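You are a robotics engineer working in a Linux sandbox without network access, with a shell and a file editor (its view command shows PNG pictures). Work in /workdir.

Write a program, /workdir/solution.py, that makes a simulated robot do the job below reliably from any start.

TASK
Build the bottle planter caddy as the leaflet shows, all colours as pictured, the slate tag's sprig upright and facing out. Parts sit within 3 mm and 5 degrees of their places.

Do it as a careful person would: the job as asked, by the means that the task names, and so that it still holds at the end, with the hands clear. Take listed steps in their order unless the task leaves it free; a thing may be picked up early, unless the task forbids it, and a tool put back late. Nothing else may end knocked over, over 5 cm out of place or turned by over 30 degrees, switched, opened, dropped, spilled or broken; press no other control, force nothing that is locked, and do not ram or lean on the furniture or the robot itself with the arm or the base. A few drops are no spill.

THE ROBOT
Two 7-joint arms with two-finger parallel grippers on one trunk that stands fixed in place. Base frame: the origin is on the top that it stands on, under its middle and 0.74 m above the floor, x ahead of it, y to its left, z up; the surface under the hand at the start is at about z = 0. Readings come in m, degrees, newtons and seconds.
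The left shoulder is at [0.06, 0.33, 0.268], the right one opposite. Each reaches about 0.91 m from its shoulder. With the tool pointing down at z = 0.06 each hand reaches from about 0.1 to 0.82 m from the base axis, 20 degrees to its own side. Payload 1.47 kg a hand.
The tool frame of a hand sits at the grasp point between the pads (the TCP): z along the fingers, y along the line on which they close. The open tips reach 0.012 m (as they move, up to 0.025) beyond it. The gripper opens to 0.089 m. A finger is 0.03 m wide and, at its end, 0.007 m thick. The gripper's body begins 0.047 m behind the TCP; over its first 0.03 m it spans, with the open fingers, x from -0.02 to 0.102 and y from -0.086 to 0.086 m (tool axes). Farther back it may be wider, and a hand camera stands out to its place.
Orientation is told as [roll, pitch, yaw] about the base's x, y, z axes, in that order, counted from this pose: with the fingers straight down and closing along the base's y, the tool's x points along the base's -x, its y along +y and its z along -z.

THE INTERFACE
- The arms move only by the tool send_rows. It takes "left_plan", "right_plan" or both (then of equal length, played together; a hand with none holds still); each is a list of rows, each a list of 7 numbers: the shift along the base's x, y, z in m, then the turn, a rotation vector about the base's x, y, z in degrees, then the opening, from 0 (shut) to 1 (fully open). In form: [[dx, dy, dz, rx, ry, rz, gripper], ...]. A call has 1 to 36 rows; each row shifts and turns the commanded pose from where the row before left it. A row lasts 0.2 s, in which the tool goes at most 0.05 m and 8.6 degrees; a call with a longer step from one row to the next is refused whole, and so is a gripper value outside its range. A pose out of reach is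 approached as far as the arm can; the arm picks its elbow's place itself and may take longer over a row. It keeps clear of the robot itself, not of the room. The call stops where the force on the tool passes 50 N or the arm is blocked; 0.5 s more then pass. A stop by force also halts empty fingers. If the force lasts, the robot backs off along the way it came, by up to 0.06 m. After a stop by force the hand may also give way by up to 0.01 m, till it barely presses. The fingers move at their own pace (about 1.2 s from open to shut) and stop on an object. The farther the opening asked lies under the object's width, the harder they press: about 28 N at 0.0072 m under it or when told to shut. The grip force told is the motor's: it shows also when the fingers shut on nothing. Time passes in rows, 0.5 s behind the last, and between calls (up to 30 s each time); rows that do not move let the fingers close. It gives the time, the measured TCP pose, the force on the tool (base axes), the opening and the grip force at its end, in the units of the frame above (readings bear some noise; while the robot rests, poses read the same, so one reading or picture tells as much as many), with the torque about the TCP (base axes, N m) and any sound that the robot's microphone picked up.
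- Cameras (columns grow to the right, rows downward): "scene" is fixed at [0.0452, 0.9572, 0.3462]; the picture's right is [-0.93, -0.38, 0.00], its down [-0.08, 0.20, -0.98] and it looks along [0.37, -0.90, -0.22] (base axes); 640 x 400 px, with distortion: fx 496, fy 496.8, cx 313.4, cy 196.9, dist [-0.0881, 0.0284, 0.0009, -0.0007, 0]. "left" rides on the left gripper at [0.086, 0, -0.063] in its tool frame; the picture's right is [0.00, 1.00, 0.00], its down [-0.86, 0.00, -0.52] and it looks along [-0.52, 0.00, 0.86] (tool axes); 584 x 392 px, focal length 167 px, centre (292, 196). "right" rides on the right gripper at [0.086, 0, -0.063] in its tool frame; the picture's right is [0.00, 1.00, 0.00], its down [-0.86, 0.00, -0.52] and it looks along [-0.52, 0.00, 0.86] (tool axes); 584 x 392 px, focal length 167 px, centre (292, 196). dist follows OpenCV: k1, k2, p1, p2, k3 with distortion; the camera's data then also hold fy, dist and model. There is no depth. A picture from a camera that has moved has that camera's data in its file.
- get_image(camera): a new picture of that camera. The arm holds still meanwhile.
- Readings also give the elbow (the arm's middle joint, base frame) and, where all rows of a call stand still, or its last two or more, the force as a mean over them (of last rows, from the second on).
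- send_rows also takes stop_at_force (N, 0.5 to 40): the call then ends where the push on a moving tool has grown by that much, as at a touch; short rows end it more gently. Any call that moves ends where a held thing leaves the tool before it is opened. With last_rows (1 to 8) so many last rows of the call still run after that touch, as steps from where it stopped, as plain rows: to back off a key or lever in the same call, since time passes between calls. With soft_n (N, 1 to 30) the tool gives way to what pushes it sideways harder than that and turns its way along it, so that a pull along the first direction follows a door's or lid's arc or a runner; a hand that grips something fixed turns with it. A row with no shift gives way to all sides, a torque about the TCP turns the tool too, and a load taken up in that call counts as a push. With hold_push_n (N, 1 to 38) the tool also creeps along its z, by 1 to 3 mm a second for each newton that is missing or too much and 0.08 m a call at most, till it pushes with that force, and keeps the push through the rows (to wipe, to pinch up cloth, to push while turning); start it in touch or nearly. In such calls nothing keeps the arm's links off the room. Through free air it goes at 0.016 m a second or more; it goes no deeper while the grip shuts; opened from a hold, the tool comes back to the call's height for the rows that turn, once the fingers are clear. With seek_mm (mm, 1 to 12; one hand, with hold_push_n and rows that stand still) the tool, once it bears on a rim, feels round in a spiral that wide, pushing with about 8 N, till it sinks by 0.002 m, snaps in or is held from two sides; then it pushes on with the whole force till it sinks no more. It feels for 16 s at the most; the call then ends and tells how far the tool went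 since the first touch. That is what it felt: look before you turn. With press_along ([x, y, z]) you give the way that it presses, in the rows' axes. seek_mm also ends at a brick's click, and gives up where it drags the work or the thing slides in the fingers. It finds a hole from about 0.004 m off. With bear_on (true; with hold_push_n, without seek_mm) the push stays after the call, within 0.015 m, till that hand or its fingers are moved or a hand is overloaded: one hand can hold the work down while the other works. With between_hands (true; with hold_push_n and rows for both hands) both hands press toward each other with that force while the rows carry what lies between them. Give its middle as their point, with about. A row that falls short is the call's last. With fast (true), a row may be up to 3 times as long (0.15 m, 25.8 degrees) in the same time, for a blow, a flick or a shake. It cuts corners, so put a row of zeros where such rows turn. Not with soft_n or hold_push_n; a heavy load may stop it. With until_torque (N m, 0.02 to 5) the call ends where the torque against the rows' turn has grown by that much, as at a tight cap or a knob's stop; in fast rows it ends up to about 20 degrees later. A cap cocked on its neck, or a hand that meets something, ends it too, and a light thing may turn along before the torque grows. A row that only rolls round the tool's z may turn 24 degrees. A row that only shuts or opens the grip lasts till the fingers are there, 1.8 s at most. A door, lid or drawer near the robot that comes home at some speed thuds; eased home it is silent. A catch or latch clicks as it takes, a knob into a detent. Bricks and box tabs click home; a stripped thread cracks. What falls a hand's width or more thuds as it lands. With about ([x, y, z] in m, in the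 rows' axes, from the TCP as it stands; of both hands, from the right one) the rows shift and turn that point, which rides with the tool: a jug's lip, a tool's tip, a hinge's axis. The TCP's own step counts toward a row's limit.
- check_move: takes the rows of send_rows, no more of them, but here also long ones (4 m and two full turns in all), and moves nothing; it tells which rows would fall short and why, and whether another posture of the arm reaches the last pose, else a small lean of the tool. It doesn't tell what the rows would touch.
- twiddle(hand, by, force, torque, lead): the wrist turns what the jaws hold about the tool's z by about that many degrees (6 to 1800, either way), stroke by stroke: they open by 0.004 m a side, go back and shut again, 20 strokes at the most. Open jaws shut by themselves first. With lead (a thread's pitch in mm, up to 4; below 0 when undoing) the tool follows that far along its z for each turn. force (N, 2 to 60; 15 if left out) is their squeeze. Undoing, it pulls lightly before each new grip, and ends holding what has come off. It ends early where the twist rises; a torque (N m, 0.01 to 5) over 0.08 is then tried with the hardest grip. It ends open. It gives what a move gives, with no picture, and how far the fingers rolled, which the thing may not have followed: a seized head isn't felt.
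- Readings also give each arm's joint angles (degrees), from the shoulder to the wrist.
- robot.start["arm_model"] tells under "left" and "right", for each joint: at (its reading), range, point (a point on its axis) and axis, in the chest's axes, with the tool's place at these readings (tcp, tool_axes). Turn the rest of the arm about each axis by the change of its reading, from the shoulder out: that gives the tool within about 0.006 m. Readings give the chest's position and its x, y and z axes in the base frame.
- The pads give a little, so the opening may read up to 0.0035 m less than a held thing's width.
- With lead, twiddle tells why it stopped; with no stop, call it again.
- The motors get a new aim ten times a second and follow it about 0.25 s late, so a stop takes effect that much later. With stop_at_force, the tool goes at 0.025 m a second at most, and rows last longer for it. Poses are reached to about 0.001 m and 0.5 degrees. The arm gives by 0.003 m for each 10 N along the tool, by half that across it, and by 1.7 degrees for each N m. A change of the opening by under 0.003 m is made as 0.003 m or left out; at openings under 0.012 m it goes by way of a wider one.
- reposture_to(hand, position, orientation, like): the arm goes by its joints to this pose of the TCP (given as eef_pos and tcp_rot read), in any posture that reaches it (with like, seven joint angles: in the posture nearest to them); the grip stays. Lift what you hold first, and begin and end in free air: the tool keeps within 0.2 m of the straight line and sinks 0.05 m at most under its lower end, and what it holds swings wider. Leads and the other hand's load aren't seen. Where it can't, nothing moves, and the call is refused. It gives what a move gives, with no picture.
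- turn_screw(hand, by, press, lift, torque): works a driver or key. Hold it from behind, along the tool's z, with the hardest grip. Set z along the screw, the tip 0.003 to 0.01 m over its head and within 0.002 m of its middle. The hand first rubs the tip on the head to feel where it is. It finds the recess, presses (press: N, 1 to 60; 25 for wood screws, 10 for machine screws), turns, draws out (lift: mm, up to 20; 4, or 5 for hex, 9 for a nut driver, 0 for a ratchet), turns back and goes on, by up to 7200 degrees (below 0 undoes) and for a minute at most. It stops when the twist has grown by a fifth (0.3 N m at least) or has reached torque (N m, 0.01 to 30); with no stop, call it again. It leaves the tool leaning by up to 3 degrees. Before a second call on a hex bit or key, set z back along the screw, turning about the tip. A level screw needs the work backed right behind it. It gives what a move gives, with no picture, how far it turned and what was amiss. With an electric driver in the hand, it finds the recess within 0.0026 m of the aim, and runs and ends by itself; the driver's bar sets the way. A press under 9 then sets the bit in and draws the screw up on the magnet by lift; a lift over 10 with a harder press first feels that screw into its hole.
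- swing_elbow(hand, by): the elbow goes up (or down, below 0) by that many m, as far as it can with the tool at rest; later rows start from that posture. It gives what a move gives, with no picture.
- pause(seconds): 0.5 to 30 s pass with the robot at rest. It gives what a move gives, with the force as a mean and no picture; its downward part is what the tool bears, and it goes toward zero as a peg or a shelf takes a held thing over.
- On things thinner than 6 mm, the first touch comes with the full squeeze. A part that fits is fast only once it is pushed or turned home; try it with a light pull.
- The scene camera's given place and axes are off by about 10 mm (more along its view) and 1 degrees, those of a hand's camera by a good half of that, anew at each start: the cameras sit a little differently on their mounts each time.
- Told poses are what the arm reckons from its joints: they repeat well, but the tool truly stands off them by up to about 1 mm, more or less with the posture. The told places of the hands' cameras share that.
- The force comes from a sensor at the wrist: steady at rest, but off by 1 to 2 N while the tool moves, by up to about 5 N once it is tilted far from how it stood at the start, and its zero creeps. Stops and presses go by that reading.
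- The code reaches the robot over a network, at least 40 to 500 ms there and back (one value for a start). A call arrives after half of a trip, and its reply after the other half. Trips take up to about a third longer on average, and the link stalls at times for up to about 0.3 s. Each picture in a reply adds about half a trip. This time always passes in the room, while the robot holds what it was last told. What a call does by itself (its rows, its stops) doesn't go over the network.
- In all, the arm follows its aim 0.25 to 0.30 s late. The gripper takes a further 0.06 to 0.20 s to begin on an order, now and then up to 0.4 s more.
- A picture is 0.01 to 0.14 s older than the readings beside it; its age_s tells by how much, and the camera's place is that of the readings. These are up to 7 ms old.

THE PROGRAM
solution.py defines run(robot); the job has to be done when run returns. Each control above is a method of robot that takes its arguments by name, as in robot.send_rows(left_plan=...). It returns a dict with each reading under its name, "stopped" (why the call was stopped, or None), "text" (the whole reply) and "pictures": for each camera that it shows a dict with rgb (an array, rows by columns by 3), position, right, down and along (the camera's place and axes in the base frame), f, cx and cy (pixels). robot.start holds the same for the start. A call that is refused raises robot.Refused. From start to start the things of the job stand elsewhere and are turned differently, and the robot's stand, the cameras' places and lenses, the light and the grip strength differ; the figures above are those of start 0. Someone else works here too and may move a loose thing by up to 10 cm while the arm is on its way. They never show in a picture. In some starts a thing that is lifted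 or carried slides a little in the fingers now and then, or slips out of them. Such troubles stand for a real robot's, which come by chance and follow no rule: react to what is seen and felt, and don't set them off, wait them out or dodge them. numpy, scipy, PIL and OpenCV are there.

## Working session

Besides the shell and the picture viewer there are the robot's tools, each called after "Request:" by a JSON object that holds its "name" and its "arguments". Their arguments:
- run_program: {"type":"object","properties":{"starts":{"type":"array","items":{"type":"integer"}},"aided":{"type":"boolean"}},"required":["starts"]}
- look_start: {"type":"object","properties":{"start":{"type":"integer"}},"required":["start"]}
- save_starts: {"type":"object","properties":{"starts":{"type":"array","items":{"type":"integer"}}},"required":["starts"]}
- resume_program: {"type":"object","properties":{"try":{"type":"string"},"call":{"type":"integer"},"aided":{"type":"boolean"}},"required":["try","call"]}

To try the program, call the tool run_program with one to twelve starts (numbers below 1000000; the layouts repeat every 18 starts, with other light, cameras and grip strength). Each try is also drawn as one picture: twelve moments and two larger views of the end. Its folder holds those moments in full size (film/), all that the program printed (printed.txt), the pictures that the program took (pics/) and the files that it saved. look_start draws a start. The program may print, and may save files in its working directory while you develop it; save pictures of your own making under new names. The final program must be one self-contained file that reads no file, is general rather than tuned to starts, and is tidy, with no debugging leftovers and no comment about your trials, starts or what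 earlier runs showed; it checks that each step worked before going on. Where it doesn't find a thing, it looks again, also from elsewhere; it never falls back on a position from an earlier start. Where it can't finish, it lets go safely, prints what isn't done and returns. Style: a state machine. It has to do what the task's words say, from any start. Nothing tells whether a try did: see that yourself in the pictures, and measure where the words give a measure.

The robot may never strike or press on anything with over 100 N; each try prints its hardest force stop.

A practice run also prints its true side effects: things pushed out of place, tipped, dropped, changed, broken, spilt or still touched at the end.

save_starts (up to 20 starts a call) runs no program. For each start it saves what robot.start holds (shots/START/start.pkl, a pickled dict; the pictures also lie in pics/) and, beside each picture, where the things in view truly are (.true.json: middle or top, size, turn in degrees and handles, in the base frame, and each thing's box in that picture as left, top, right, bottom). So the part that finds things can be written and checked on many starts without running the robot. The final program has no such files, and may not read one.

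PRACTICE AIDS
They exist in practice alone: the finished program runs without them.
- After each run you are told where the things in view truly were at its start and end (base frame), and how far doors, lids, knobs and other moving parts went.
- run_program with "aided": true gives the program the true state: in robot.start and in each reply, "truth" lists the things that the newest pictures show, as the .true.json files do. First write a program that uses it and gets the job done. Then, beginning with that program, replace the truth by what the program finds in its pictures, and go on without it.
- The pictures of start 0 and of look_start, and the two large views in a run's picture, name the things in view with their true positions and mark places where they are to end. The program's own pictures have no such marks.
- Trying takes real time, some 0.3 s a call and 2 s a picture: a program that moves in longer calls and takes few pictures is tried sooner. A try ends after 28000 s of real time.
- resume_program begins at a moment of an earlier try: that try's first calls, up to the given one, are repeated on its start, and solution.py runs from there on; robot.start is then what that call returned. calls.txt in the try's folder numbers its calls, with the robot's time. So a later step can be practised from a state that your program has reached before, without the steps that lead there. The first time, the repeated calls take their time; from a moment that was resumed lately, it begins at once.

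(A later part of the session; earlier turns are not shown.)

```bash
cd /workdir/dev; cat p3_vision.py
```

```text
# ------------------------------------------------------------------------------- pictures

MOUNT_ERROR = np.r_[[6 * MM] * 3, np.radians([0.6] * 3)]


class Camera:
    """A hand camera: how it truly sits against its told place, and its colour cast."""

    def __init__(self):
        self.error = np.eye(4)
        self.cast = np.zeros(3, np.float32)


class View:
    """One picture, with the tool's pose and the fingers' opening when it was taken."""

    def __init__(self, camera, picture, tool, width):
        self.camera, self.rgb, self.tool, self.width = camera, picture['rgb'], tool, width
        axes = Rotation.from_matrix(np.array([picture[key] for key in ('right', 'down', 'along')]).T)
        self.told = pose(axes.as_matrix(), picture['position'])
        self.lens = np.array([[picture['f'], 0, picture['cx'] - 0.5], [0, picture['f'], picture['cy'] - 0.5], [0, 0, 1]])
        self.light = ((self.rgb / 255.0) ** 2.2).astype(np.float32)
        self.smooth = cv2.GaussianBlur(self.light, (0, 0), 0.7) + 0.002
        self.matched = None, None
        self.load = ()

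    @property
    def pose(self):
        return self.told @ self.camera.error

    @property
    def eye(self):
        return self.pose[:3, 3]

    def project(self, points):
        """Pixels and depths of points in the base frame."""
        scaled = apply(inverse(self.pose), points) @ self.lens.T
        return scaled[..., :2] / np.maximum(scaled[..., 2:], 0.01), scaled[..., 2]

    def homography(self, origin, across, down):
        """Maps the cells of a plane, given by its origin and two steps, to pixels."""
        return self.lens @ self.pose[:3, :3].T @ np.array([across, down, origin - self.eye]).T

    def silhouette(self, solids, frame, margin=0):
        mask = np.zeros(self.rgb.shape[:2], np.uint8)
        for solid in solids:
            pixels, depth = self.project(apply(frame, solid.corners))
            if depth.max() > 0.02:
                cv2.fillConvexPoly(mask, cv2.convexHull(np.int32(pixels * 8)), 1, shift=3)
        return cv2.dilate(mask, np.ones((2 * margin + 1,) * 2, np.uint8)) > 0

    def clear(self, blockers=()):
        """The pixels that neither the gripper, its load nor one of the given parts covers."""
        covered = self.silhouette(fingers(self.width) + HAND_BODY[:1], self.tool, 3)
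        for part in (*self.load, *blockers):
            covered |= self.silhouette(part.shape.solids, part.pose, 2)
        return ~covered

    def table_light(self):
        """The log colours of the brighter pixels that lie where the table is."""
        grid = np.mgrid[0.04:0.5:0.01, -0.35:0.35:0.01, 0:1].reshape(3, -1).T + (0, self.eye[1], 0)
        pixels = self.project(grid)[0]
        colours = np.log(sample(self.smooth, pixels[sample(self.clear(), pixels)]))
        return colours[colours[:, 1] >= np.percentile(colours[:, 1], 55)] if len(colours) else np.zeros((1, 3))

    def likeness(self, colour):
        """How well each pixel matches one of COLOURS, from 0 to 1."""
        if self.matched[0] != colour:
            self.matched = colour, self.match(colour)
        return self.matched[1]

    def match(self, colour):
        path, half_width, (darkest, brightest) = COLOURS[colour]
        light = self.smooth * np.exp(-self.camera.cast - max(float(np.median(self.table_light()[:, 1])), -1.6))
        peak = np.maximum(np.maximum(light[..., 0], light[..., 1]), light[..., 2])
        red, green, blue = cv2.split(np.log(light + 0.15 * peak[..., None]))
        stray = np.inf
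        for (u0, v0), (u1, v1) in zip(path, path[1:]):
            u, v, du, dv = red - green - u0, blue - green - v0, u1 - u0, v1 - v0
            along = np.clip((u * du + v * dv) / (du * du + dv * dv), 0, 1)
            stray = np.minimum(stray, ((u - along * du) ** 2 + (v - along * dv) ** 2) / half_width ** 2)
        stray += ((np.log(peak) - np.clip(np.log(peak), darkest, brightest)) / 0.3) ** 2
        return 1 / (1 + stray * stray * stray)


def sample(image, pixels):
    """The image's values at the nearest pixels; zero outside it."""
    columns, rows = np.rint(pixels).astype(int).T
    inside = (columns >= 0) & (columns < image.shape[1]) & (rows >= 0) & (rows < image.shape[0])
    values = np.zeros((len(pixels), *image.shape[2:]), image.dtype)
    values[inside] = image[rows[inside], columns[inside]]
    return values


def warp(image, homography, size):
    """Resamples a picture on a plane.  What lies behind the camera comes out as zero."""
    result = cv2.warpPerspective(image, homography, size, flags=cv2.WARP_INVERSE_MAP | cv2.INTER_LINEAR)
    a, b, c = homography[2]
    result[a * np.arange(size[0]) + c < -b * np.arange(size[1])[:, None]] = 0
    return result


def balance_colour(camera, views):
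    """Takes the camera's colour cast from the table, which is nearly white."""
    casts = []
    for view in views:
        colours = view.table_light()
        colours = colours[colours.max(1) < -0.05]
        if len(colours) > 50:
            casts.append(np.median(colours - colours[:, 1:2], axis=0))
    if casts:
        camera.cast = np.median(casts, axis=0).astype(np.float32)


def table_features(view):
    """Distinct spots in a picture that is redrawn as from above: their places, rays and looks."""
    sift, cell, cells = cv2.SIFT_create(900, contrastThreshold=0.015, enable_precise_upscale=True), 2 * MM, 440
    corner = view.eye[:2] - cells * cell / 2
    plane = view.homography(np.r_[corner, 0], (cell, 0, 0), (0, cell, 0))
    free = cv2.erode(np.uint8(view.clear()), np.ones((15, 15)), borderValue=0)
    grey = warp(cv2.cvtColor(view.rgb, cv2.COLOR_RGB2GRAY), plane, (cells, cells))
    keys = list({key.pt: key for key in sift.detect(grey, warp(free, plane, (cells, cells)))}.values())
    for key in keys:
        key.angle = 0
    keys, looks = sift.compute(grey, keys)
    spots = np.array([(*key.pt, 1) for key in keys]).reshape(-1, 3)
    return corner + cell * spots[:, :2], unit(spots @ (inverse(view.lens) @ plane).T), looks


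def calibrate_on_features(camera, views):
    """Finds the camera's mounting error at which the rays to matching features meet."""
    matches = []
    for (one, (places, rays, looks)), (other, (other_places, other_rays, other_looks)) in itertools.combinations(
            [(view, table_features(view)) for view in views], 2):
        baseline = (other.eye - one.eye)[:2]
        if np.linalg.norm(baseline) < 0.4 and min(len(places), len(other_places)) > 10:
            parallax = places[:, None] - other_places
            lengthwise = np.clip(parallax @ baseline / (baseline @ baseline + 1e-9), 0, 0.5)
            plausible = np.linalg.norm(parallax - lengthwise[..., None] * baseline, axis=2) < 0.035
            matches += [(one.told, other.told, rays[pair[0].queryIdx], other_rays[pair[0].trainIdx])
                        for pair in cv2.BFMatcher().knnMatch(looks, other_looks, k=2, mask=np.uint8(plausible))
                        if len(pair) == 2 and pair[0].distance < min(0.6 * pair[1].distance, 200)]
    if len(matches) < 50:
        return
    first, second, first_rays, second_rays = map(np.array, zip(*matches))

    def misses(error, tolerance):
        a, b = first @ nudge(error), second @ nudge(error)
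        ray_a, ray_b = np.einsum('nij,nj->ni', a[:, :3, :3], first_rays), np.einsum('nij,nj->ni', b[:, :3, :3], second_rays)
        normal_a, normal_b = (np.cross(b[:, :3, 3] - a[:, :3, 3], ray) for ray in (ray_a, ray_b))
        pixels = views[0].lens[0, 0] * np.sum(normal_a * ray_b, 1) / np.sqrt(np.sum(normal_a ** 2 + normal_b ** 2, 1))
        return np.r_[pixels / np.hypot(pixels, tolerance), error / MOUNT_ERROR]

    error = np.zeros(6)
    for tolerance in (5, 2, 1, 0.5):
        error = least_squares(misses, error, x_scale=0.01, args=(tolerance,)).x
    camera.error = nudge(error)


# ------------------------------------------------------------------------- finding a part

CELL = 3 * MM
LEAST_MERIT = 0.06
DOUBTS = {BASE: [shift(0, 16 * MM, 0) @ turn('z', 180)], BOARD: [turn('z', -20), turn('z', 20)]}


class Area:
    """A grid of square cells on the table; rows run along x and columns along y."""

    def __init__(self, low, high, cell=CELL):
        self.low, self.cell = np.array(low, float), cell
        self.counts = tuple(int(n) for n in np.ceil((np.array(high) - self.low) / cell))
        self.x, self.y = self.low[:, None, None] + np.indices(self.counts) * cell

    def picture(self, view, image, height):
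        plane = view.homography(np.r_[self.low, height], (0, self.cell, 0), (self.cell, 0, 0))
        return warp(image, plane, self.counts[::-1])

    def points(self, height):
        return np.dstack([self.x, self.y, np.full(self.counts, height)])


class ColourCloud:
    """For each place in an area, the share of the views that show a given colour there."""

    def __init__(self, views, colour, area, blockers=()):
        self.area, self.layers, self.sources = area, {}, []
        for view in views:
            away = np.hypot(area.x - view.eye[0], area.y - view.eye[1]) / view.eye[2]
            if away.min() < 1:
                clear = np.float32(view.clear(blockers))
                self.sources.append((view, np.dstack([view.likeness(colour) * clear, clear]),
                                     np.float32(np.exp(-(away / 0.7) ** 2))[..., None]))

    def layer(self, height):
        key = round(height / (2 * MM))
        if key not in self.layers:
            total = np.zeros((*self.area.counts, 2), np.float32)
            for view, image, weight in self.sources:
                total += self.area.picture(view, image, key * 2 * MM) * weight
            self.layers[key] = (total[..., 0] / (total[..., 1] + 0.05)) ** 2
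        return self.layers[key]


def stencil(kind, frame, height):
    """A kernel for one level of a posed part: positive inside it and negative just outside."""
    reach = np.ceil((kind.shape.size + 15 * MM) / CELL) * CELL
    points = apply(inverse(frame), Area((-reach, -reach), (reach + CELL / 2,) * 2).points(height))
    distance = kind.shape.distance(points)
    inside, outside = distance < 0.5 * MM, (distance > 4 * MM) & (distance < 13 * MM)
    if kind is BASE:
        holes = np.any([np.hypot(points[..., 0] - x, points[..., 1] - y) < 26 * MM for x, y in POCKETS], axis=0)
        inside, outside = inside & ~holes, outside | holes
    return np.float32(inside / max(inside.sum(), 1) - outside / max(outside.sum(), 1))


def proposals(kind, cloud):
    """The poses, best first, at which the part's shape matches the colour cloud."""
    found = []
    for rest in kind.rests:
        middle = apply(rest, kind.shape.middle[None])[0]
        rest = shift(-middle[0], -middle[1], 0) @ rest
        heights = apply(rest, kind.shape.corners)[:, 2]
        top, tall = heights.max() - MM, np.ptp(heights)
        upright = abs(rest[2, 2]) > 0.99
        levels = ([top] if tall < 0.04 or upright and kind in (CUP, NECK) else top - tall * np.array([0.15, 0.35, 0.55]))
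        step = 360 if kind.round and upright else 4 if kind.shape.size > 0.12 else 12
        best, best_yaw = np.full(cloud.area.counts, -1.0), np.zeros(cloud.area.counts)
        for yaw in range(0, 180 if len(kind.twins) == 2 and upright else 360, step):
            frame = turn('z', yaw) @ rest
            score = np.mean([cv2.filter2D(cloud.layer(z), -1, stencil(kind, frame, z), borderType=cv2.BORDER_CONSTANT)
                             for z in levels], axis=0)
            best_yaw[score > best] = yaw
            best = np.maximum(best, score)
        peaks = np.argwhere((best == ndimage.maximum_filter(best, 13)) & (best > 0.06))
        for cell in sorted(map(tuple, peaks), key=lambda cell: -best[cell])[:4]:
            found.append((best[cell], shift(cloud.area.x[cell], cloud.area.y[cell], 0) @ turn('z', best_yaw[cell]) @ rest))
    return [frame for _, frame in sorted(found, key=lambda item: -item[0])]


# ------------------------------------------------------------------------ measuring a part

def edge_equations(view, clear, shape, frame, window):
    """Looks for each model edge in the picture, within a window across it.

    Returns the edge points, how many pixels each moves across its edge for a shift of the point,
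    how many pixels the edge that was found lies off, and how distinct it is (0 to 1).
    """
    samples = shape.outline(apply(inverse(frame), view.eye[None])[0])
    points, tangents = apply(frame, samples[:, :3]), samples[:, 3:] @ frame[:3, :3].T
    pixels, depth = view.project(points)
    seen = sample(clear, pixels) & (depth > 0.03) & (angle_between(tangents, points - view.eye) % 170 > 10)
    heights = apply(frame, shape.corners)[:, 2]
    if heights.min() > 8 * MM and heights.max() > BASE_TOP + 20 * MM:
        seen &= points[:, 2] > BASE_TOP
    points, tangents, pixels, depth = points[seen], tangents[seen], pixels[seen], depth[seen]
    if not len(points):
        return np.zeros((0, 3)), np.zeros((0, 3)), np.zeros(0), np.zeros(0)
    along = unit(view.project(points + 0.1 * MM * tangents)[0] - pixels)
    across = np.c_[-along[:, 1], along[:, 0]]
    slopes = np.stack([np.sum((view.project(points + 0.01 * MM * axis)[0] - pixels) * across, 1)
                       for axis in np.eye(3)], 1) / (0.01 * MM)
    reach = np.clip(window * np.linalg.norm(slopes, axis=1), 1.2, 14)[:, None]
    offsets = np.arange(-np.ceil(reach.max()) - 2, np.ceil(reach.max()) + 2.1, 0.25)
    probes = np.float32(pixels[:, None] + offsets[:, None] * across[:, None])
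    profile = sum(cv2.remap(view.light, np.float32(probes + side * along[:, None]), None, cv2.INTER_CUBIC,
                            borderMode=cv2.BORDER_REPLICATE) for side in (-1, 0, 1)) / 3
    steep = np.linalg.norm(ndimage.gaussian_filter1d(profile, 2.2, axis=1, order=1), axis=2)
    contrast = 4 * steep / (np.linalg.norm(ndimage.gaussian_filter1d(profile, 4, axis=1), axis=2) + 0.03)
    distinct = contrast ** 2 / (contrast ** 2 + 0.1 ** 2)
    peak = (steep >= np.roll(steep, 1, 1)) & (steep >= np.roll(steep, -1, 1)) & (np.abs(offsets) <= reach)
    merit = peak * distinct * np.exp(-0.5 * (offsets / reach) ** 2)
    rows, best = np.arange(len(points)), np.clip(merit.argmax(1), 1, len(offsets) - 2)
    before, at, after = (steep[rows, best + i] for i in (-1, 0, 1))
    found = offsets[best] + 0.125 * (before - after) / np.minimum(before - 2 * at + after, -1e-9)
    return points, slopes, found, np.where(merit.max(1) > 0, distinct[rows, best], 0)


def fit(shape, frame, views, spread, window=5 * MM, blockers=(), about=None, cameras=()):
    """Refines a pose until the shape's edges lie on those in the pictures.

    spread tells how far the pose may plausibly be off: three shifts (mm) and three turns (degrees)
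    in the frame `about`, by default a level one in the shape's middle.  The mounts of the listed
    cameras are refined too.
    Returns the pose and the share of the edge samples that the pictures confirm (NaN if too few show).
    """
    if about is None:
        about = shift(*apply(frame, shape.middle[None])[0]) @ turn('z', np.degrees(np.arctan2(frame[1, 0], frame[0, 0])))
    axes, pivot = about[:3, :3], about[:3, 3]
    stiffness = np.concatenate([np.multiply(spread, [MM] * 3 + [np.pi / 180] * 3)] + [MOUNT_ERROR / 2] * len(cameras)) ** -2
    moved, support = np.zeros(len(stiffness)), 0.0
    clears = [view.clear([part for part in blockers if hides(part, view, shape, frame)]) for view in views]
    for width in np.r_[np.geomspace(window, 0.7 * MM, 5), 0.7 * MM]:
        jacobians, misses, weights, scales = [], [], [], []
        for view, clear in zip(views, clears):
            points, slopes, found, distinct = edge_equations(view, clear, shape, frame, width)
            blocks = [slopes @ axes, np.cross(points - pivot, slopes) @ axes]
            for camera in cameras:
                own = -view.pose[:3, :3] * (view.camera is camera)
                blocks += [slopes @ own, np.cross(points - view.eye, slopes) @ own]
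            jacobians.append(np.hstack(blocks))
            misses.append(found)
            weights.append(distinct)
            scales.append(np.maximum(0.3, 0.3 * width * np.linalg.norm(slopes, axis=1)))
        if sum(map(len, misses)) < max(12, len(shape.edges) // 10):
            return frame, np.nan
        jacobian, miss, weight, tolerance = map(np.concatenate, (jacobians, misses, weights, scales))
        step = np.zeros(len(stiffness))
        for attempt in range(6):
            loose = tolerance * (3 if attempt < 2 else 1)
            trust = weight / (loose ** 2 + (miss - jacobian @ step) ** 2) / 6
            step = np.linalg.solve(jacobian.T @ (trust[:, None] * jacobian) + np.diag(stiffness),
                                   jacobian.T @ (trust * miss) - stiffness * moved)
        moved += step
        frame = shift(*pivot) @ nudge(np.r_[axes @ step[:3], axes @ step[3:6]]) @ shift(*-pivot) @ frame
        pivot = pivot + axes @ step[:3]
        for i, camera in enumerate(cameras, 1):
            camera.error = camera.error @ nudge(step[6 * i:6 * i + 6])
        support = np.mean(weight * (np.abs(miss - jacobian @ step) < 0.7))
    return frame, support


def hides(part, view, shape, frame):
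    """Whether the part lies between the camera and some of the shape."""
    if part.pose is None:
        return False
    targets = apply(frame, shape.skin[::7])
    steps = np.arange(0.01, 0.25, 0.008)[:, None, None]
    rays = targets + steps * unit(view.eye - targets)
    return part.shape.distance(apply(inverse(part.pose), rays)).min() < 0


def colour_match(part, frame, views, blockers=()):
    """The share of the part's colour inside its silhouette, less that just outside it."""
    sums = np.zeros((2, 2))
    for view in views:
        clear = view.clear([other for other in blockers if hides(other, view, part.shape, frame)])
        inside = view.silhouette(part.shape.solids, frame)
        band = view.silhouette(part.shape.solids, frame, 5) & ~view.silhouette(part.shape.solids, frame, 1)
        likeness = view.likeness(part.colour)
        sums += [(likeness[mask & clear].sum(), np.sum(mask & clear)) for mask in (inside, band)]
    shares = sums[:, 0] / np.maximum(sums[:, 1], 30)
    return shares[0] - 0.7 * shares[1]


def best_views(views, point, count):
    """The views that show a point from nearest by."""
    showing = [view for view in views if view.project(point[None])[1][0] > 0.03
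               and sample(view.clear(), view.project(point[None])[0])[0]]
    return sorted(showing, key=lambda view: np.linalg.norm(view.eye - point))[:count]


# ------------------------------------------------------------------ telling the parts apart

def measure(part, frame, views, blockers=(), reach=8):
    """Fits a loose part near a pose.  Returns the pose and how well the pictures bear it out."""
    spread = (reach, reach, 5, 12, 5, reach) if part.kind is HANDLE else (reach, reach, 1, 0.5, 0.5, reach)
    frame, support = fit(part.shape, frame, views, spread, blockers=blockers)
    return frame, np.nan_to_num(support) * colour_match(part, frame, views, blockers)


def overlap(part, frame, other):
    core = part.shape.middle + 0.6 * (part.shape.skin - part.shape.middle)
    return other.shape.distance(apply(inverse(other.pose) @ frame, core)).min() < 0


def locate(missing, views, area, known):
    """Gives each missing part the best place in the area that no other part has taken."""
    candidates = []
    for colour in dict.fromkeys(part.colour for part in missing):
        cloud = ColourCloud(views, colour, area, known)
        for part in {part.kind: part for part in missing if part.colour == colour}.values():
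            for frame in proposals(part.kind, cloud)[:10]:
                near = best_views(views, apply(frame, part.shape.middle[None])[0], 6)
                tries = [measure(part, frame @ doubt, near, known) for doubt in [np.eye(4), *DOUBTS.get(part.kind, ())]]
                frame, merit = max(tries, key=lambda tried: tried[1])
                if merit > LEAST_MERIT:
                    frame, merit = measure(part, frame, near, known)
                candidates.append((merit, part, frame))
    known = list(known)
    for merit, example, frame in sorted(candidates, key=lambda candidate: -candidate[0]):
        alike = [part for part in missing if (part.kind, part.colour) == (example.kind, example.colour) and part.pose is None]
        if alike and merit > max(LEAST_MERIT, 0.4 * alike[0].merit) and not any(overlap(example, frame, other) for other in known):
            alike[0].pose, alike[0].merit = frame, alike[0].merit or merit
            known.append(alike[0])
    return candidates


def sprig_shows(frame, view):
    """Whether light marks stand out on the upper part of the tag's front face."""
    face = apply(frame, np.mgrid[-16:17, -2.5:-2:1, 28:45].reshape(3, -1).T * MM)
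    shades = np.log(sample(view.smooth, view.project(face)[0]).mean(1) + 1e-3)
    return np.percentile(shades, 85) - np.percentile(shades, 15) > 0.5


# ---------------------------------------------------------------------- everything else

def stereo_points(one, other, masks):
    """The points that two views agree on, where the pictures show some texture."""
    baseline, focal, size, farthest = other.eye - one.eye, 150.0, 480, 0.5
    across = unit(baseline)
    down = unit(np.cross(-UP, across))
    axes = np.array([across, down, np.cross(across, down)]).T
    lens = np.array([[focal, 0, size / 2], [0, focal, size / 2], [0, 0, 1]])
    greys, frees = [], []
    for view, mask in zip((one, other), masks):
        mapping = view.lens @ view.pose[:3, :3].T @ axes @ inverse(lens)
        shade = warp(np.log(view.smooth.mean(2) + 0.01), mapping, (size, size))
        frees.append(cv2.erode(warp(np.uint8(mask), mapping, (size, size)), np.ones((5, 5))) > 0)
        greys.append(shade)
    span = focal * np.linalg.norm(baseline)
    least, count = int(span / farthest), 16 * int(np.ceil(span * (1 / 0.13 - 1 / farthest) / 16))
    padded = [np.pad(np.uint8(np.clip(180 + 50 * (grey - np.median(grey[free])), 0, 255)), ((0, 0), (least + count, 0)))
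              for grey, free in zip(greys, frees)]
    matcher = cv2.StereoSGBM_create(least, count, 5, P1=200, P2=1200, disp12MaxDiff=1, preFilterCap=20,
                                    uniquenessRatio=15, speckleWindowSize=60, speckleRange=1, mode=cv2.STEREO_SGBM_MODE_HH4)
    disparity = matcher.compute(*padded)[:, least + count:] / 16
    textured = cv2.blur(np.abs(cv2.Sobel(greys[0], cv2.CV_32F, 1, 0)), (3, 3)) > 0.25
    rows, columns = np.nonzero((disparity > least) & frees[0] & textured)
    disparity = disparity[rows, columns]
    shared = sample(frees[1], np.c_[columns - disparity, rows])
    rays = np.c_[columns, rows, np.ones(len(rows))] @ (axes @ inverse(lens)).T
    return (one.eye + rays * (span / disparity)[:, None])[shared]


def height_map(views, area, parts):
    """The height of whatever stands in each cell besides the parts, where several pairs of views agree on it."""
    votes = np.zeros((*area.counts, int(0.33 / area.cell)), np.uint8)
    masks = {view: view.clear(parts) for view in views}
    for one, other in itertools.combinations(views, 2):
        if 0.05 < np.linalg.norm(one.eye - other.eye) < 0.2:
            points = stereo_points(one, other, (masks[one], masks[other]))
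            cells = np.rint((points - (*area.low, 0)) / area.cell).astype(int)
            hit = np.zeros(votes.shape, bool)
            hit[tuple(cells[np.all((cells >= 0) & (cells < votes.shape), axis=1)].T)] = True
            votes += hit
    solid = votes >= 2
    solid[..., :3] = False
    lumps = ndimage.label(ndimage.binary_dilation(solid))[0]
    solid &= np.bincount(lumps[solid], minlength=lumps.max() + 1)[lumps] >= 25
    density = ndimage.gaussian_filter(np.float32(votes), 0.7)
    solid &= density > 0.55 * ndimage.maximum_filter(density, 5)
    return np.max(solid * np.arange(solid.shape[2]), axis=2) * area.cell
```

```bash
cd /workdir/dev; cat p4_scene.py p5_arm.py p6_plan.py
```

```text
# ------------------------------------------------------------------------------ the scene

BENCH = (-0.03, -0.55), (0.72, 1.0)
BACK_WALL = 0.76
ARM_FOOT_RADIUS = 66 * MM
TALLEST_LOOSE = 85 * MM


class Scene:
    """Everything that the hands must keep clear of: the parts, the arms' feet and a map of the rest."""

    def __init__(self, parts, feet):
        self.parts, self.feet = parts, feet
        self.area = Area((-0.15, -0.75), (0.8, 1.1), 6 * MM)
        self.gaps = np.ones((1, 1, 1), np.float32)

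    def known(self, *besides):
        return [part for part in self.parts if part.pose is not None and part not in besides]

    def ceiling(self):
        """The height of the tallest thing that may stand where it is not expected."""
        adrift = [part.top() for part in self.known() if part.seated and self.parts[0].pose is None]
        return max([TALLEST_LOOSE, *adrift])

    def map_the_rest(self, views):
        heights = height_map(views, self.area, self.known())
        for x, y in self.feet:
            heights[np.hypot(self.area.x - x, self.area.y - y) < 0.11] = 0
        heights = np.maximum(heights, ndimage.maximum_filter(heights * (heights > 0.15), 5))
        empty = np.arange(0.5, 75) * self.area.cell > heights[..., None]
        outside, inside = (ndimage.distance_transform_edt(cells) for cells in (empty, ~empty))
        self.gaps = np.float32(outside - np.maximum(inside - 1.5, 0)) * self.area.cell

    def gap(self, points, *besides):
        """How far each point is from the nearest obstacle, up to 5 cm.

        The map blurs things, so only their cores count as solid.  The table and the arms' feet are
        known exactly, so a gap to them counts fivefold.
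        """
        flat = points.reshape(-1, 3)
        gap = ndimage.map_coordinates(self.gaps, (flat - (*self.area.low, 0)).T / self.area.cell, order=1, mode='nearest')
        gap = np.minimum(np.minimum(gap, 0.05), np.minimum(5 * flat[:, 2], BACK_WALL - flat[:, 0]))
        for x, y in self.feet:
            gap = np.minimum(gap, 5 * np.maximum(np.hypot(flat[:, 0] - x, flat[:, 1] - y) - ARM_FOOT_RADIUS, flat[:, 2] - 0.2))
        for part in self.known(*besides):
            corners = apply(part.pose, part.shape.corners)
            near = np.arange(len(flat))
            for axis in (2, 1, 0):
                values = flat[near, axis]
                near = near[(values > corners[:, axis].min() - 0.05) & (values < corners[:, axis].max() + 0.05)]
            gap[near] = np.minimum(gap[near], part.shape.distance(apply(inverse(part.pose), flat[near])) - MM)
        return gap.reshape(points.shape[:-1])


# -------------------------------------------------------------------------------- the arm

class Trouble(Exception):
    """A step did not go as planned."""


def resample(poses, length, degrees):
    """Evenly spaced poses along a path, without its first pose."""
    poses = np.array(poses)
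    rotations = Rotation.from_matrix(poses[:, :3, :3])
    efforts = np.maximum(np.linalg.norm(np.diff(poses[:, :3, 3], axis=0), axis=1) / length,
                         np.degrees((rotations[1:] * rotations[:-1].inv()).magnitude()) / degrees)
    marks = np.r_[0, np.cumsum(efforts + 1e-9)]
    wanted = np.linspace(0, marks[-1], int(np.ceil(marks[-1])) + 1)[1:]
    return stack(Slerp(marks, rotations)(wanted), np.array([np.interp(wanted, marks, axis) for axis in poses[:, :3, 3].T]).T)


class Arm:
    """One arm.  Its stations are polar: radius and azimuth about its foot, height, the tool's
    spin against the azimuth (0 to 360 spans the wrist's range) and two angles of lean."""

    LONGEST = 0.635

    def __init__(self, robot, name):
        self.robot, self.name, self.side = robot, name, 1 if name == 'left' else -1
        self.shoulder = np.add(robot.start['arm_model'][name]['point'][0], robot.start['chest position'])
        self.camera = Camera()
        self.opening = FULL_OPENING
        self.refused = []
        self.read(robot.start)

    def read(self, reply):
        self.pose = shift(*reply[f'{self.name}_eef_pos']) @ turn('xyz', reply[f'{self.name}_tcp_rot']) @ TOOL_DOWN
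        self.width = reply[f'{self.name}_grip_width']
        self.force = np.array(reply[f'{self.name}_ft_force'])
        self.joints = np.array(reply[f'{self.name}_joint angles'])

    # Geometry

    def stations(self, poses, spin_near=180):
        offset = poses[:, :2, 3] - self.shoulder[:2]
        azimuth = np.degrees(np.arctan2(offset[:, 1], offset[:, 0]))
        local = Rotation.from_rotvec(np.outer(-azimuth, UP), degrees=True).as_matrix() @ (poses @ TOOL_DOWN)[:, :3, :3]
        lean = unit(np.cross(UP, local[:, :, 2])) * angle_between(UP, local[:, :, 2])[:, None]
        spun = Rotation.from_rotvec(-lean, degrees=True).as_matrix() @ local
        spin = (np.degrees(np.arctan2(spun[:, 1, 0], spun[:, 0, 0])) - spin_near + 180) % 360 + spin_near - 180
        return np.c_[np.linalg.norm(offset, axis=1), azimuth, poses[:, 2, 3], spin, lean[:, :2]]

    def poses(self, stations):
        radius, azimuth, height, spin, *lean = np.array(stations, float).T
        swing, tilt, roll = (Rotation.from_rotvec(vectors, degrees=True) for vectors in
                             (np.outer(azimuth, UP), np.c_[lean[0], lean[1], 0 * spin], np.outer(spin, UP)))
        return stack(swing * tilt * roll, swing.apply(np.c_[radius, 0 * radius, height]) + (*self.shoulder[:2], 0)) @ TOOL_DOWN

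    @property
    def station(self):
        return self.stations(self.pose[None], 180 + self.side * self.joints[6])[0]

    def wrists(self, poses):
        """Where the wrist's middle lies for these tool poses, with the elbow upright."""
        along = poses[:, :3, 2]
        flange = poses[:, :3, 3] - 0.247 * along
        inward = unit((self.shoulder - poses[:, :3, 3]) * (1, 1, 0))
        return flange + 0.076 * unit(inward - along * np.sum(inward * along, 1, keepdims=True))

    def within_reach(self, poses):
        """The poses, drawn in toward the shoulder where the arm is too short for them."""
        offset = self.wrists(poses) - self.shoulder
        excess = np.hypot(offset[:, 0], offset[:, 1]) - np.sqrt(np.maximum(self.LONGEST ** 2 - offset[:, 2] ** 2, 0))
        drawn = poses.copy()
        drawn[:, :3, 3] -= np.maximum(excess, 0)[:, None] * unit(offset * (1, 1, 0))
        return drawn

    def sweep(self, start, end):
        """Closely spaced poses between two stations."""
        span = np.abs(np.subtract(end, start))
        count = int(max(span / (0.015, 2.5, 0.015, 6, 4, 4))) + 2
        return self.within_reach(self.poses(np.linspace(start, end, count)))

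    # Motion

    def rows(self, poses):
        steps = [difference(before, after) for before, after in zip([self.pose, *poses], poses)]
        return [[*map(float, np.r_[step[:3], np.degrees(step[3:])]), float(self.opening / FULL_OPENING)] for step in steps]

    def can_follow(self, legs):
        """Asks the robot whether it could follow these legs from where it is.  Remembers where not."""
        poses = np.concatenate([resample(leg, 0.15, 35) for leg in legs])[:36]
        rows = np.array(self.rows(poses))
        allowed = (np.cumsum(np.linalg.norm(rows[:, :3], axis=1)) < 3.9) & (np.cumsum(np.linalg.norm(rows[:, 3:6], axis=1)) < 700)
        text = self.robot.check_move(**{f'{self.name}_plan': rows[allowed].tolist()})['text']
        short = re.search(r'short: rows? (\d+)', text)
        if short:
            self.refused.append(poses[int(short.group(1)) - 1])
        return not short

    def send(self, path, step, **options):
        """Follows a path from the present pose.  Returns why the robot stopped, if it did."""
        rows = self.rows(resample([self.pose, *path], step, 7))
        for first in range(0, len(rows), 36):
            reply = self.robot.send_rows(**{f'{self.name}_plan': rows[first:first + 36]}, **options)
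            self.read(reply)
            if reply['stopped']:
                return reply['stopped']
        return None

    def move(self, path, step=40 * MM, **options):
        """Follows a path to its end."""
        stopped = self.send(path, step, **options)
        miss = difference(self.pose, path[-1])
        if stopped or np.linalg.norm(miss[:3]) > 6 * MM or np.linalg.norm(miss[3:]) > np.radians(3):
            self.refused.append(path[-1])
            raise Trouble(f'the {self.name} hand did not arrive ({stopped or "out of reach"})')

    def settle(self, goal, point=np.eye(4), tolerance=0.3 * MM):
        """Corrects the pose until a point that rides with the tool is where the goal puts it."""
        for _ in range(4):
            miss = difference(self.pose @ point, goal @ point)
            if np.linalg.norm(miss[:2]) < tolerance and abs(miss[2]) < MM and np.linalg.norm(miss[3:]) < np.radians(0.4):
                break
            self.move([goal], 5 * MM)

    def open_to(self, opening):
        self.opening = float(np.clip(opening, 0, FULL_OPENING))
        self.send([self.pose], MM)

    def look(self):
        picture = self.robot.get_image(camera=self.name)['pictures'][self.name]
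        return View(self.camera, picture, self.pose, self.width)


# ------------------------------------------------------------------------------- planning

BITE = 10 * MM
RELEASE_PLAY = 9 * MM
TRAVEL_GAP = 22 * MM


class Grip:
    """A way to hold a part: the tool's pose in the part's frame and the fingers' opening before they shut."""

    def __init__(self, hold, lean, play):
        self.tool = hold.frame @ turn('y', lean) @ TOOL_DOWN @ shift(0, 0, BITE - tip_reach(hold.width))
        self.width, self.opening = hold.width, min(hold.width + 2 * play, FULL_OPENING)
        self.cost = hold.cost + 0.5 * (play < 5 * MM)


@functools.lru_cache(maxsize=None)
def grips(kind):
    """The grips at which only the pads touch the part."""
    every = [Grip(hold, lean, play) for hold in kind.holds for lean in hold.leans for play in (8 * MM, 3.5 * MM)]
    return [grip for grip in every if kind.shape.distance(apply(grip.tool, BODY_SKIN)).min() > 8 * MM]


def pose_costs(scene, arm, tools, opening, *besides):
    """How awkward each tool pose is for the arm; infinite where it is out of reach or not clear."""
    stations, wrists = arm.stations(tools), arm.wrists(tools)
    lean, stretch = np.hypot(*stations[:, 4:].T), np.linalg.norm(wrists - arm.shoulder, axis=1)
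    possible = (lean < 55) & (np.abs(tools[:, 2, 1]) < 0.6) & (stretch > 0.09) & (stretch < arm.LONGEST) & (np.abs(stations[:, 1]) < 130)
    gaps = np.zeros((len(tools), 1))
    if possible.any():
        found = scene.gap(apply(tools[possible], hand_skin(opening)), *besides)
        gaps = np.zeros((len(tools), found.shape[1]))
        gaps[possible] = found
    least = np.minimum(gaps.min(1), scene.gap(wrists, *besides) - 0.03)
    to_other = np.hypot(tools[:, 0, 3] - arm.shoulder[0], tools[:, 1, 3] + arm.shoulder[1])
    excesses = (lean / 30, (np.abs(stations[:, 3] - 180) - 140) / 35, (stretch - 0.58) / 0.05, (0.2 - stretch) / 0.05,
                (0.32 - to_other) / 0.1, (15 * MM - least) / (7 * MM))
    costs = np.sum(np.maximum(excesses, 0) ** 2, axis=0) + 10 * np.mean(np.maximum(1 - gaps / 0.03, 0), axis=1)
    costs += np.sum(np.maximum(1 - gaps / (5 * MM), 0), axis=1)
    for refused in arm.refused:
        apart = (np.sum((tools[:, :2, 3] - refused[:2, 3]) ** 2, axis=1) / 0.08 ** 2
                 + np.sum((tools[:, :3, :3] - refused[:3, :3]) ** 2, axis=(1, 2)) / 0.3)
        costs += 2 * np.exp(-apart) + 8 * np.exp(-25 * apart)
    return np.where(possible & (least >= 0), costs, np.inf)


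class Transfer:
    """One way to bring a part to its goal: the arm, the grip, and which twins of the part are taken and set down."""

    def __init__(self, cost, arm, grip, taken, placed):
        self.cost, self.arm, self.grip, self.taken, self.placed = cost, arm, grip, taken, placed


def transfers(scene, arms, part, start, goal):
    """The best transfer for each arm and grip, cheapest first."""
    found, twins = [], part.kind.twins
    for arm, grip in itertools.product(arms, grips(part.kind)):
        picks, places = start @ twins @ grip.tool, goal @ twins @ grip.tool
        if max(picks[:, 2, 2].min(), places[:, 2, 2].min()) > -0.57:
            continue
        pick_costs = pose_costs(scene, arm, picks, grip.opening, part) + 20 * (picks[:, 2, 1] * part.kind.round) ** 2
        if np.isinf(pick_costs).all():
            continue
        pick_spins, place_spins = arm.stations(picks)[:, 3], arm.stations(places)[:, 3]
        costs = ((pick_costs + np.abs(pick_spins - arm.station[3]) / 500)[:, None] + np.abs(pick_spins[:, None] - place_spins) / 500
                 + pose_costs(scene, arm, places, grip.width + RELEASE_PLAY, part))
        taken, placed = np.unravel_index(costs.argmin(), costs.shape)
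        if np.isfinite(costs.min()):
            found.append(Transfer(costs.min() + grip.cost + 0.5 * (arm is not arms[0]), arm, grip, twins[taken], twins[placed]))
    return sorted(found, key=lambda transfer: transfer.cost)


def route(scene, arm, start, goal, skin, *besides):
    """The lowest clear way between two stations, as legs up, across and down; None if there is none."""
    lowest = max(start[2], goal[2])
    for height, inward in itertools.product(np.arange(lowest, max(lowest + 0.01, 0.46), 0.02), (False, True)):
        corners = np.array([start, start, (start + goal) / 2, goal, goal])
        corners[1:4, 2] = height
        corners[2, 0] = 0.33 if inward else corners[2, 0]
        up, first, second, down = (arm.sweep(a, b) for a, b in zip(corners, corners[1:]))
        across = np.concatenate([first, second])
        points = apply(across, skin)
        if (points[..., 2].min() > scene.ceiling() + 10 * MM and scene.gap(points, *besides).min() > TRAVEL_GAP
                and scene.gap(arm.wrists(across), *besides).min() > 0.049
                and all(scene.gap(apply(leg, skin), *besides).min() > -3 * MM for leg in (up[1:], down[:-1]))):
            return [leg for leg in (up, across, down) if np.ptp(leg, axis=0).max() > MM]
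    return None


def better_place_for_base(scene, arms, parts):
    """A place near by to which to slide the base, if the tag or the handle can't be fitted where it lies."""
    base = parts[0]

    def outlook(frame):
        future = copy.copy(scene)
        future.parts = [copy.copy(part) for part in parts]
        future.parts[0].pose, cost = frame, 0
        for part in future.parts[1:]:
            if part.kind in (TAG, HANDLE) and part.pose is not None:
                cost += min([option.cost for option in transfers(future, arms, part, part.pose, frame @ part.seat)] + [20])
            part.pose = frame @ part.seat
        return cost

    return None
```

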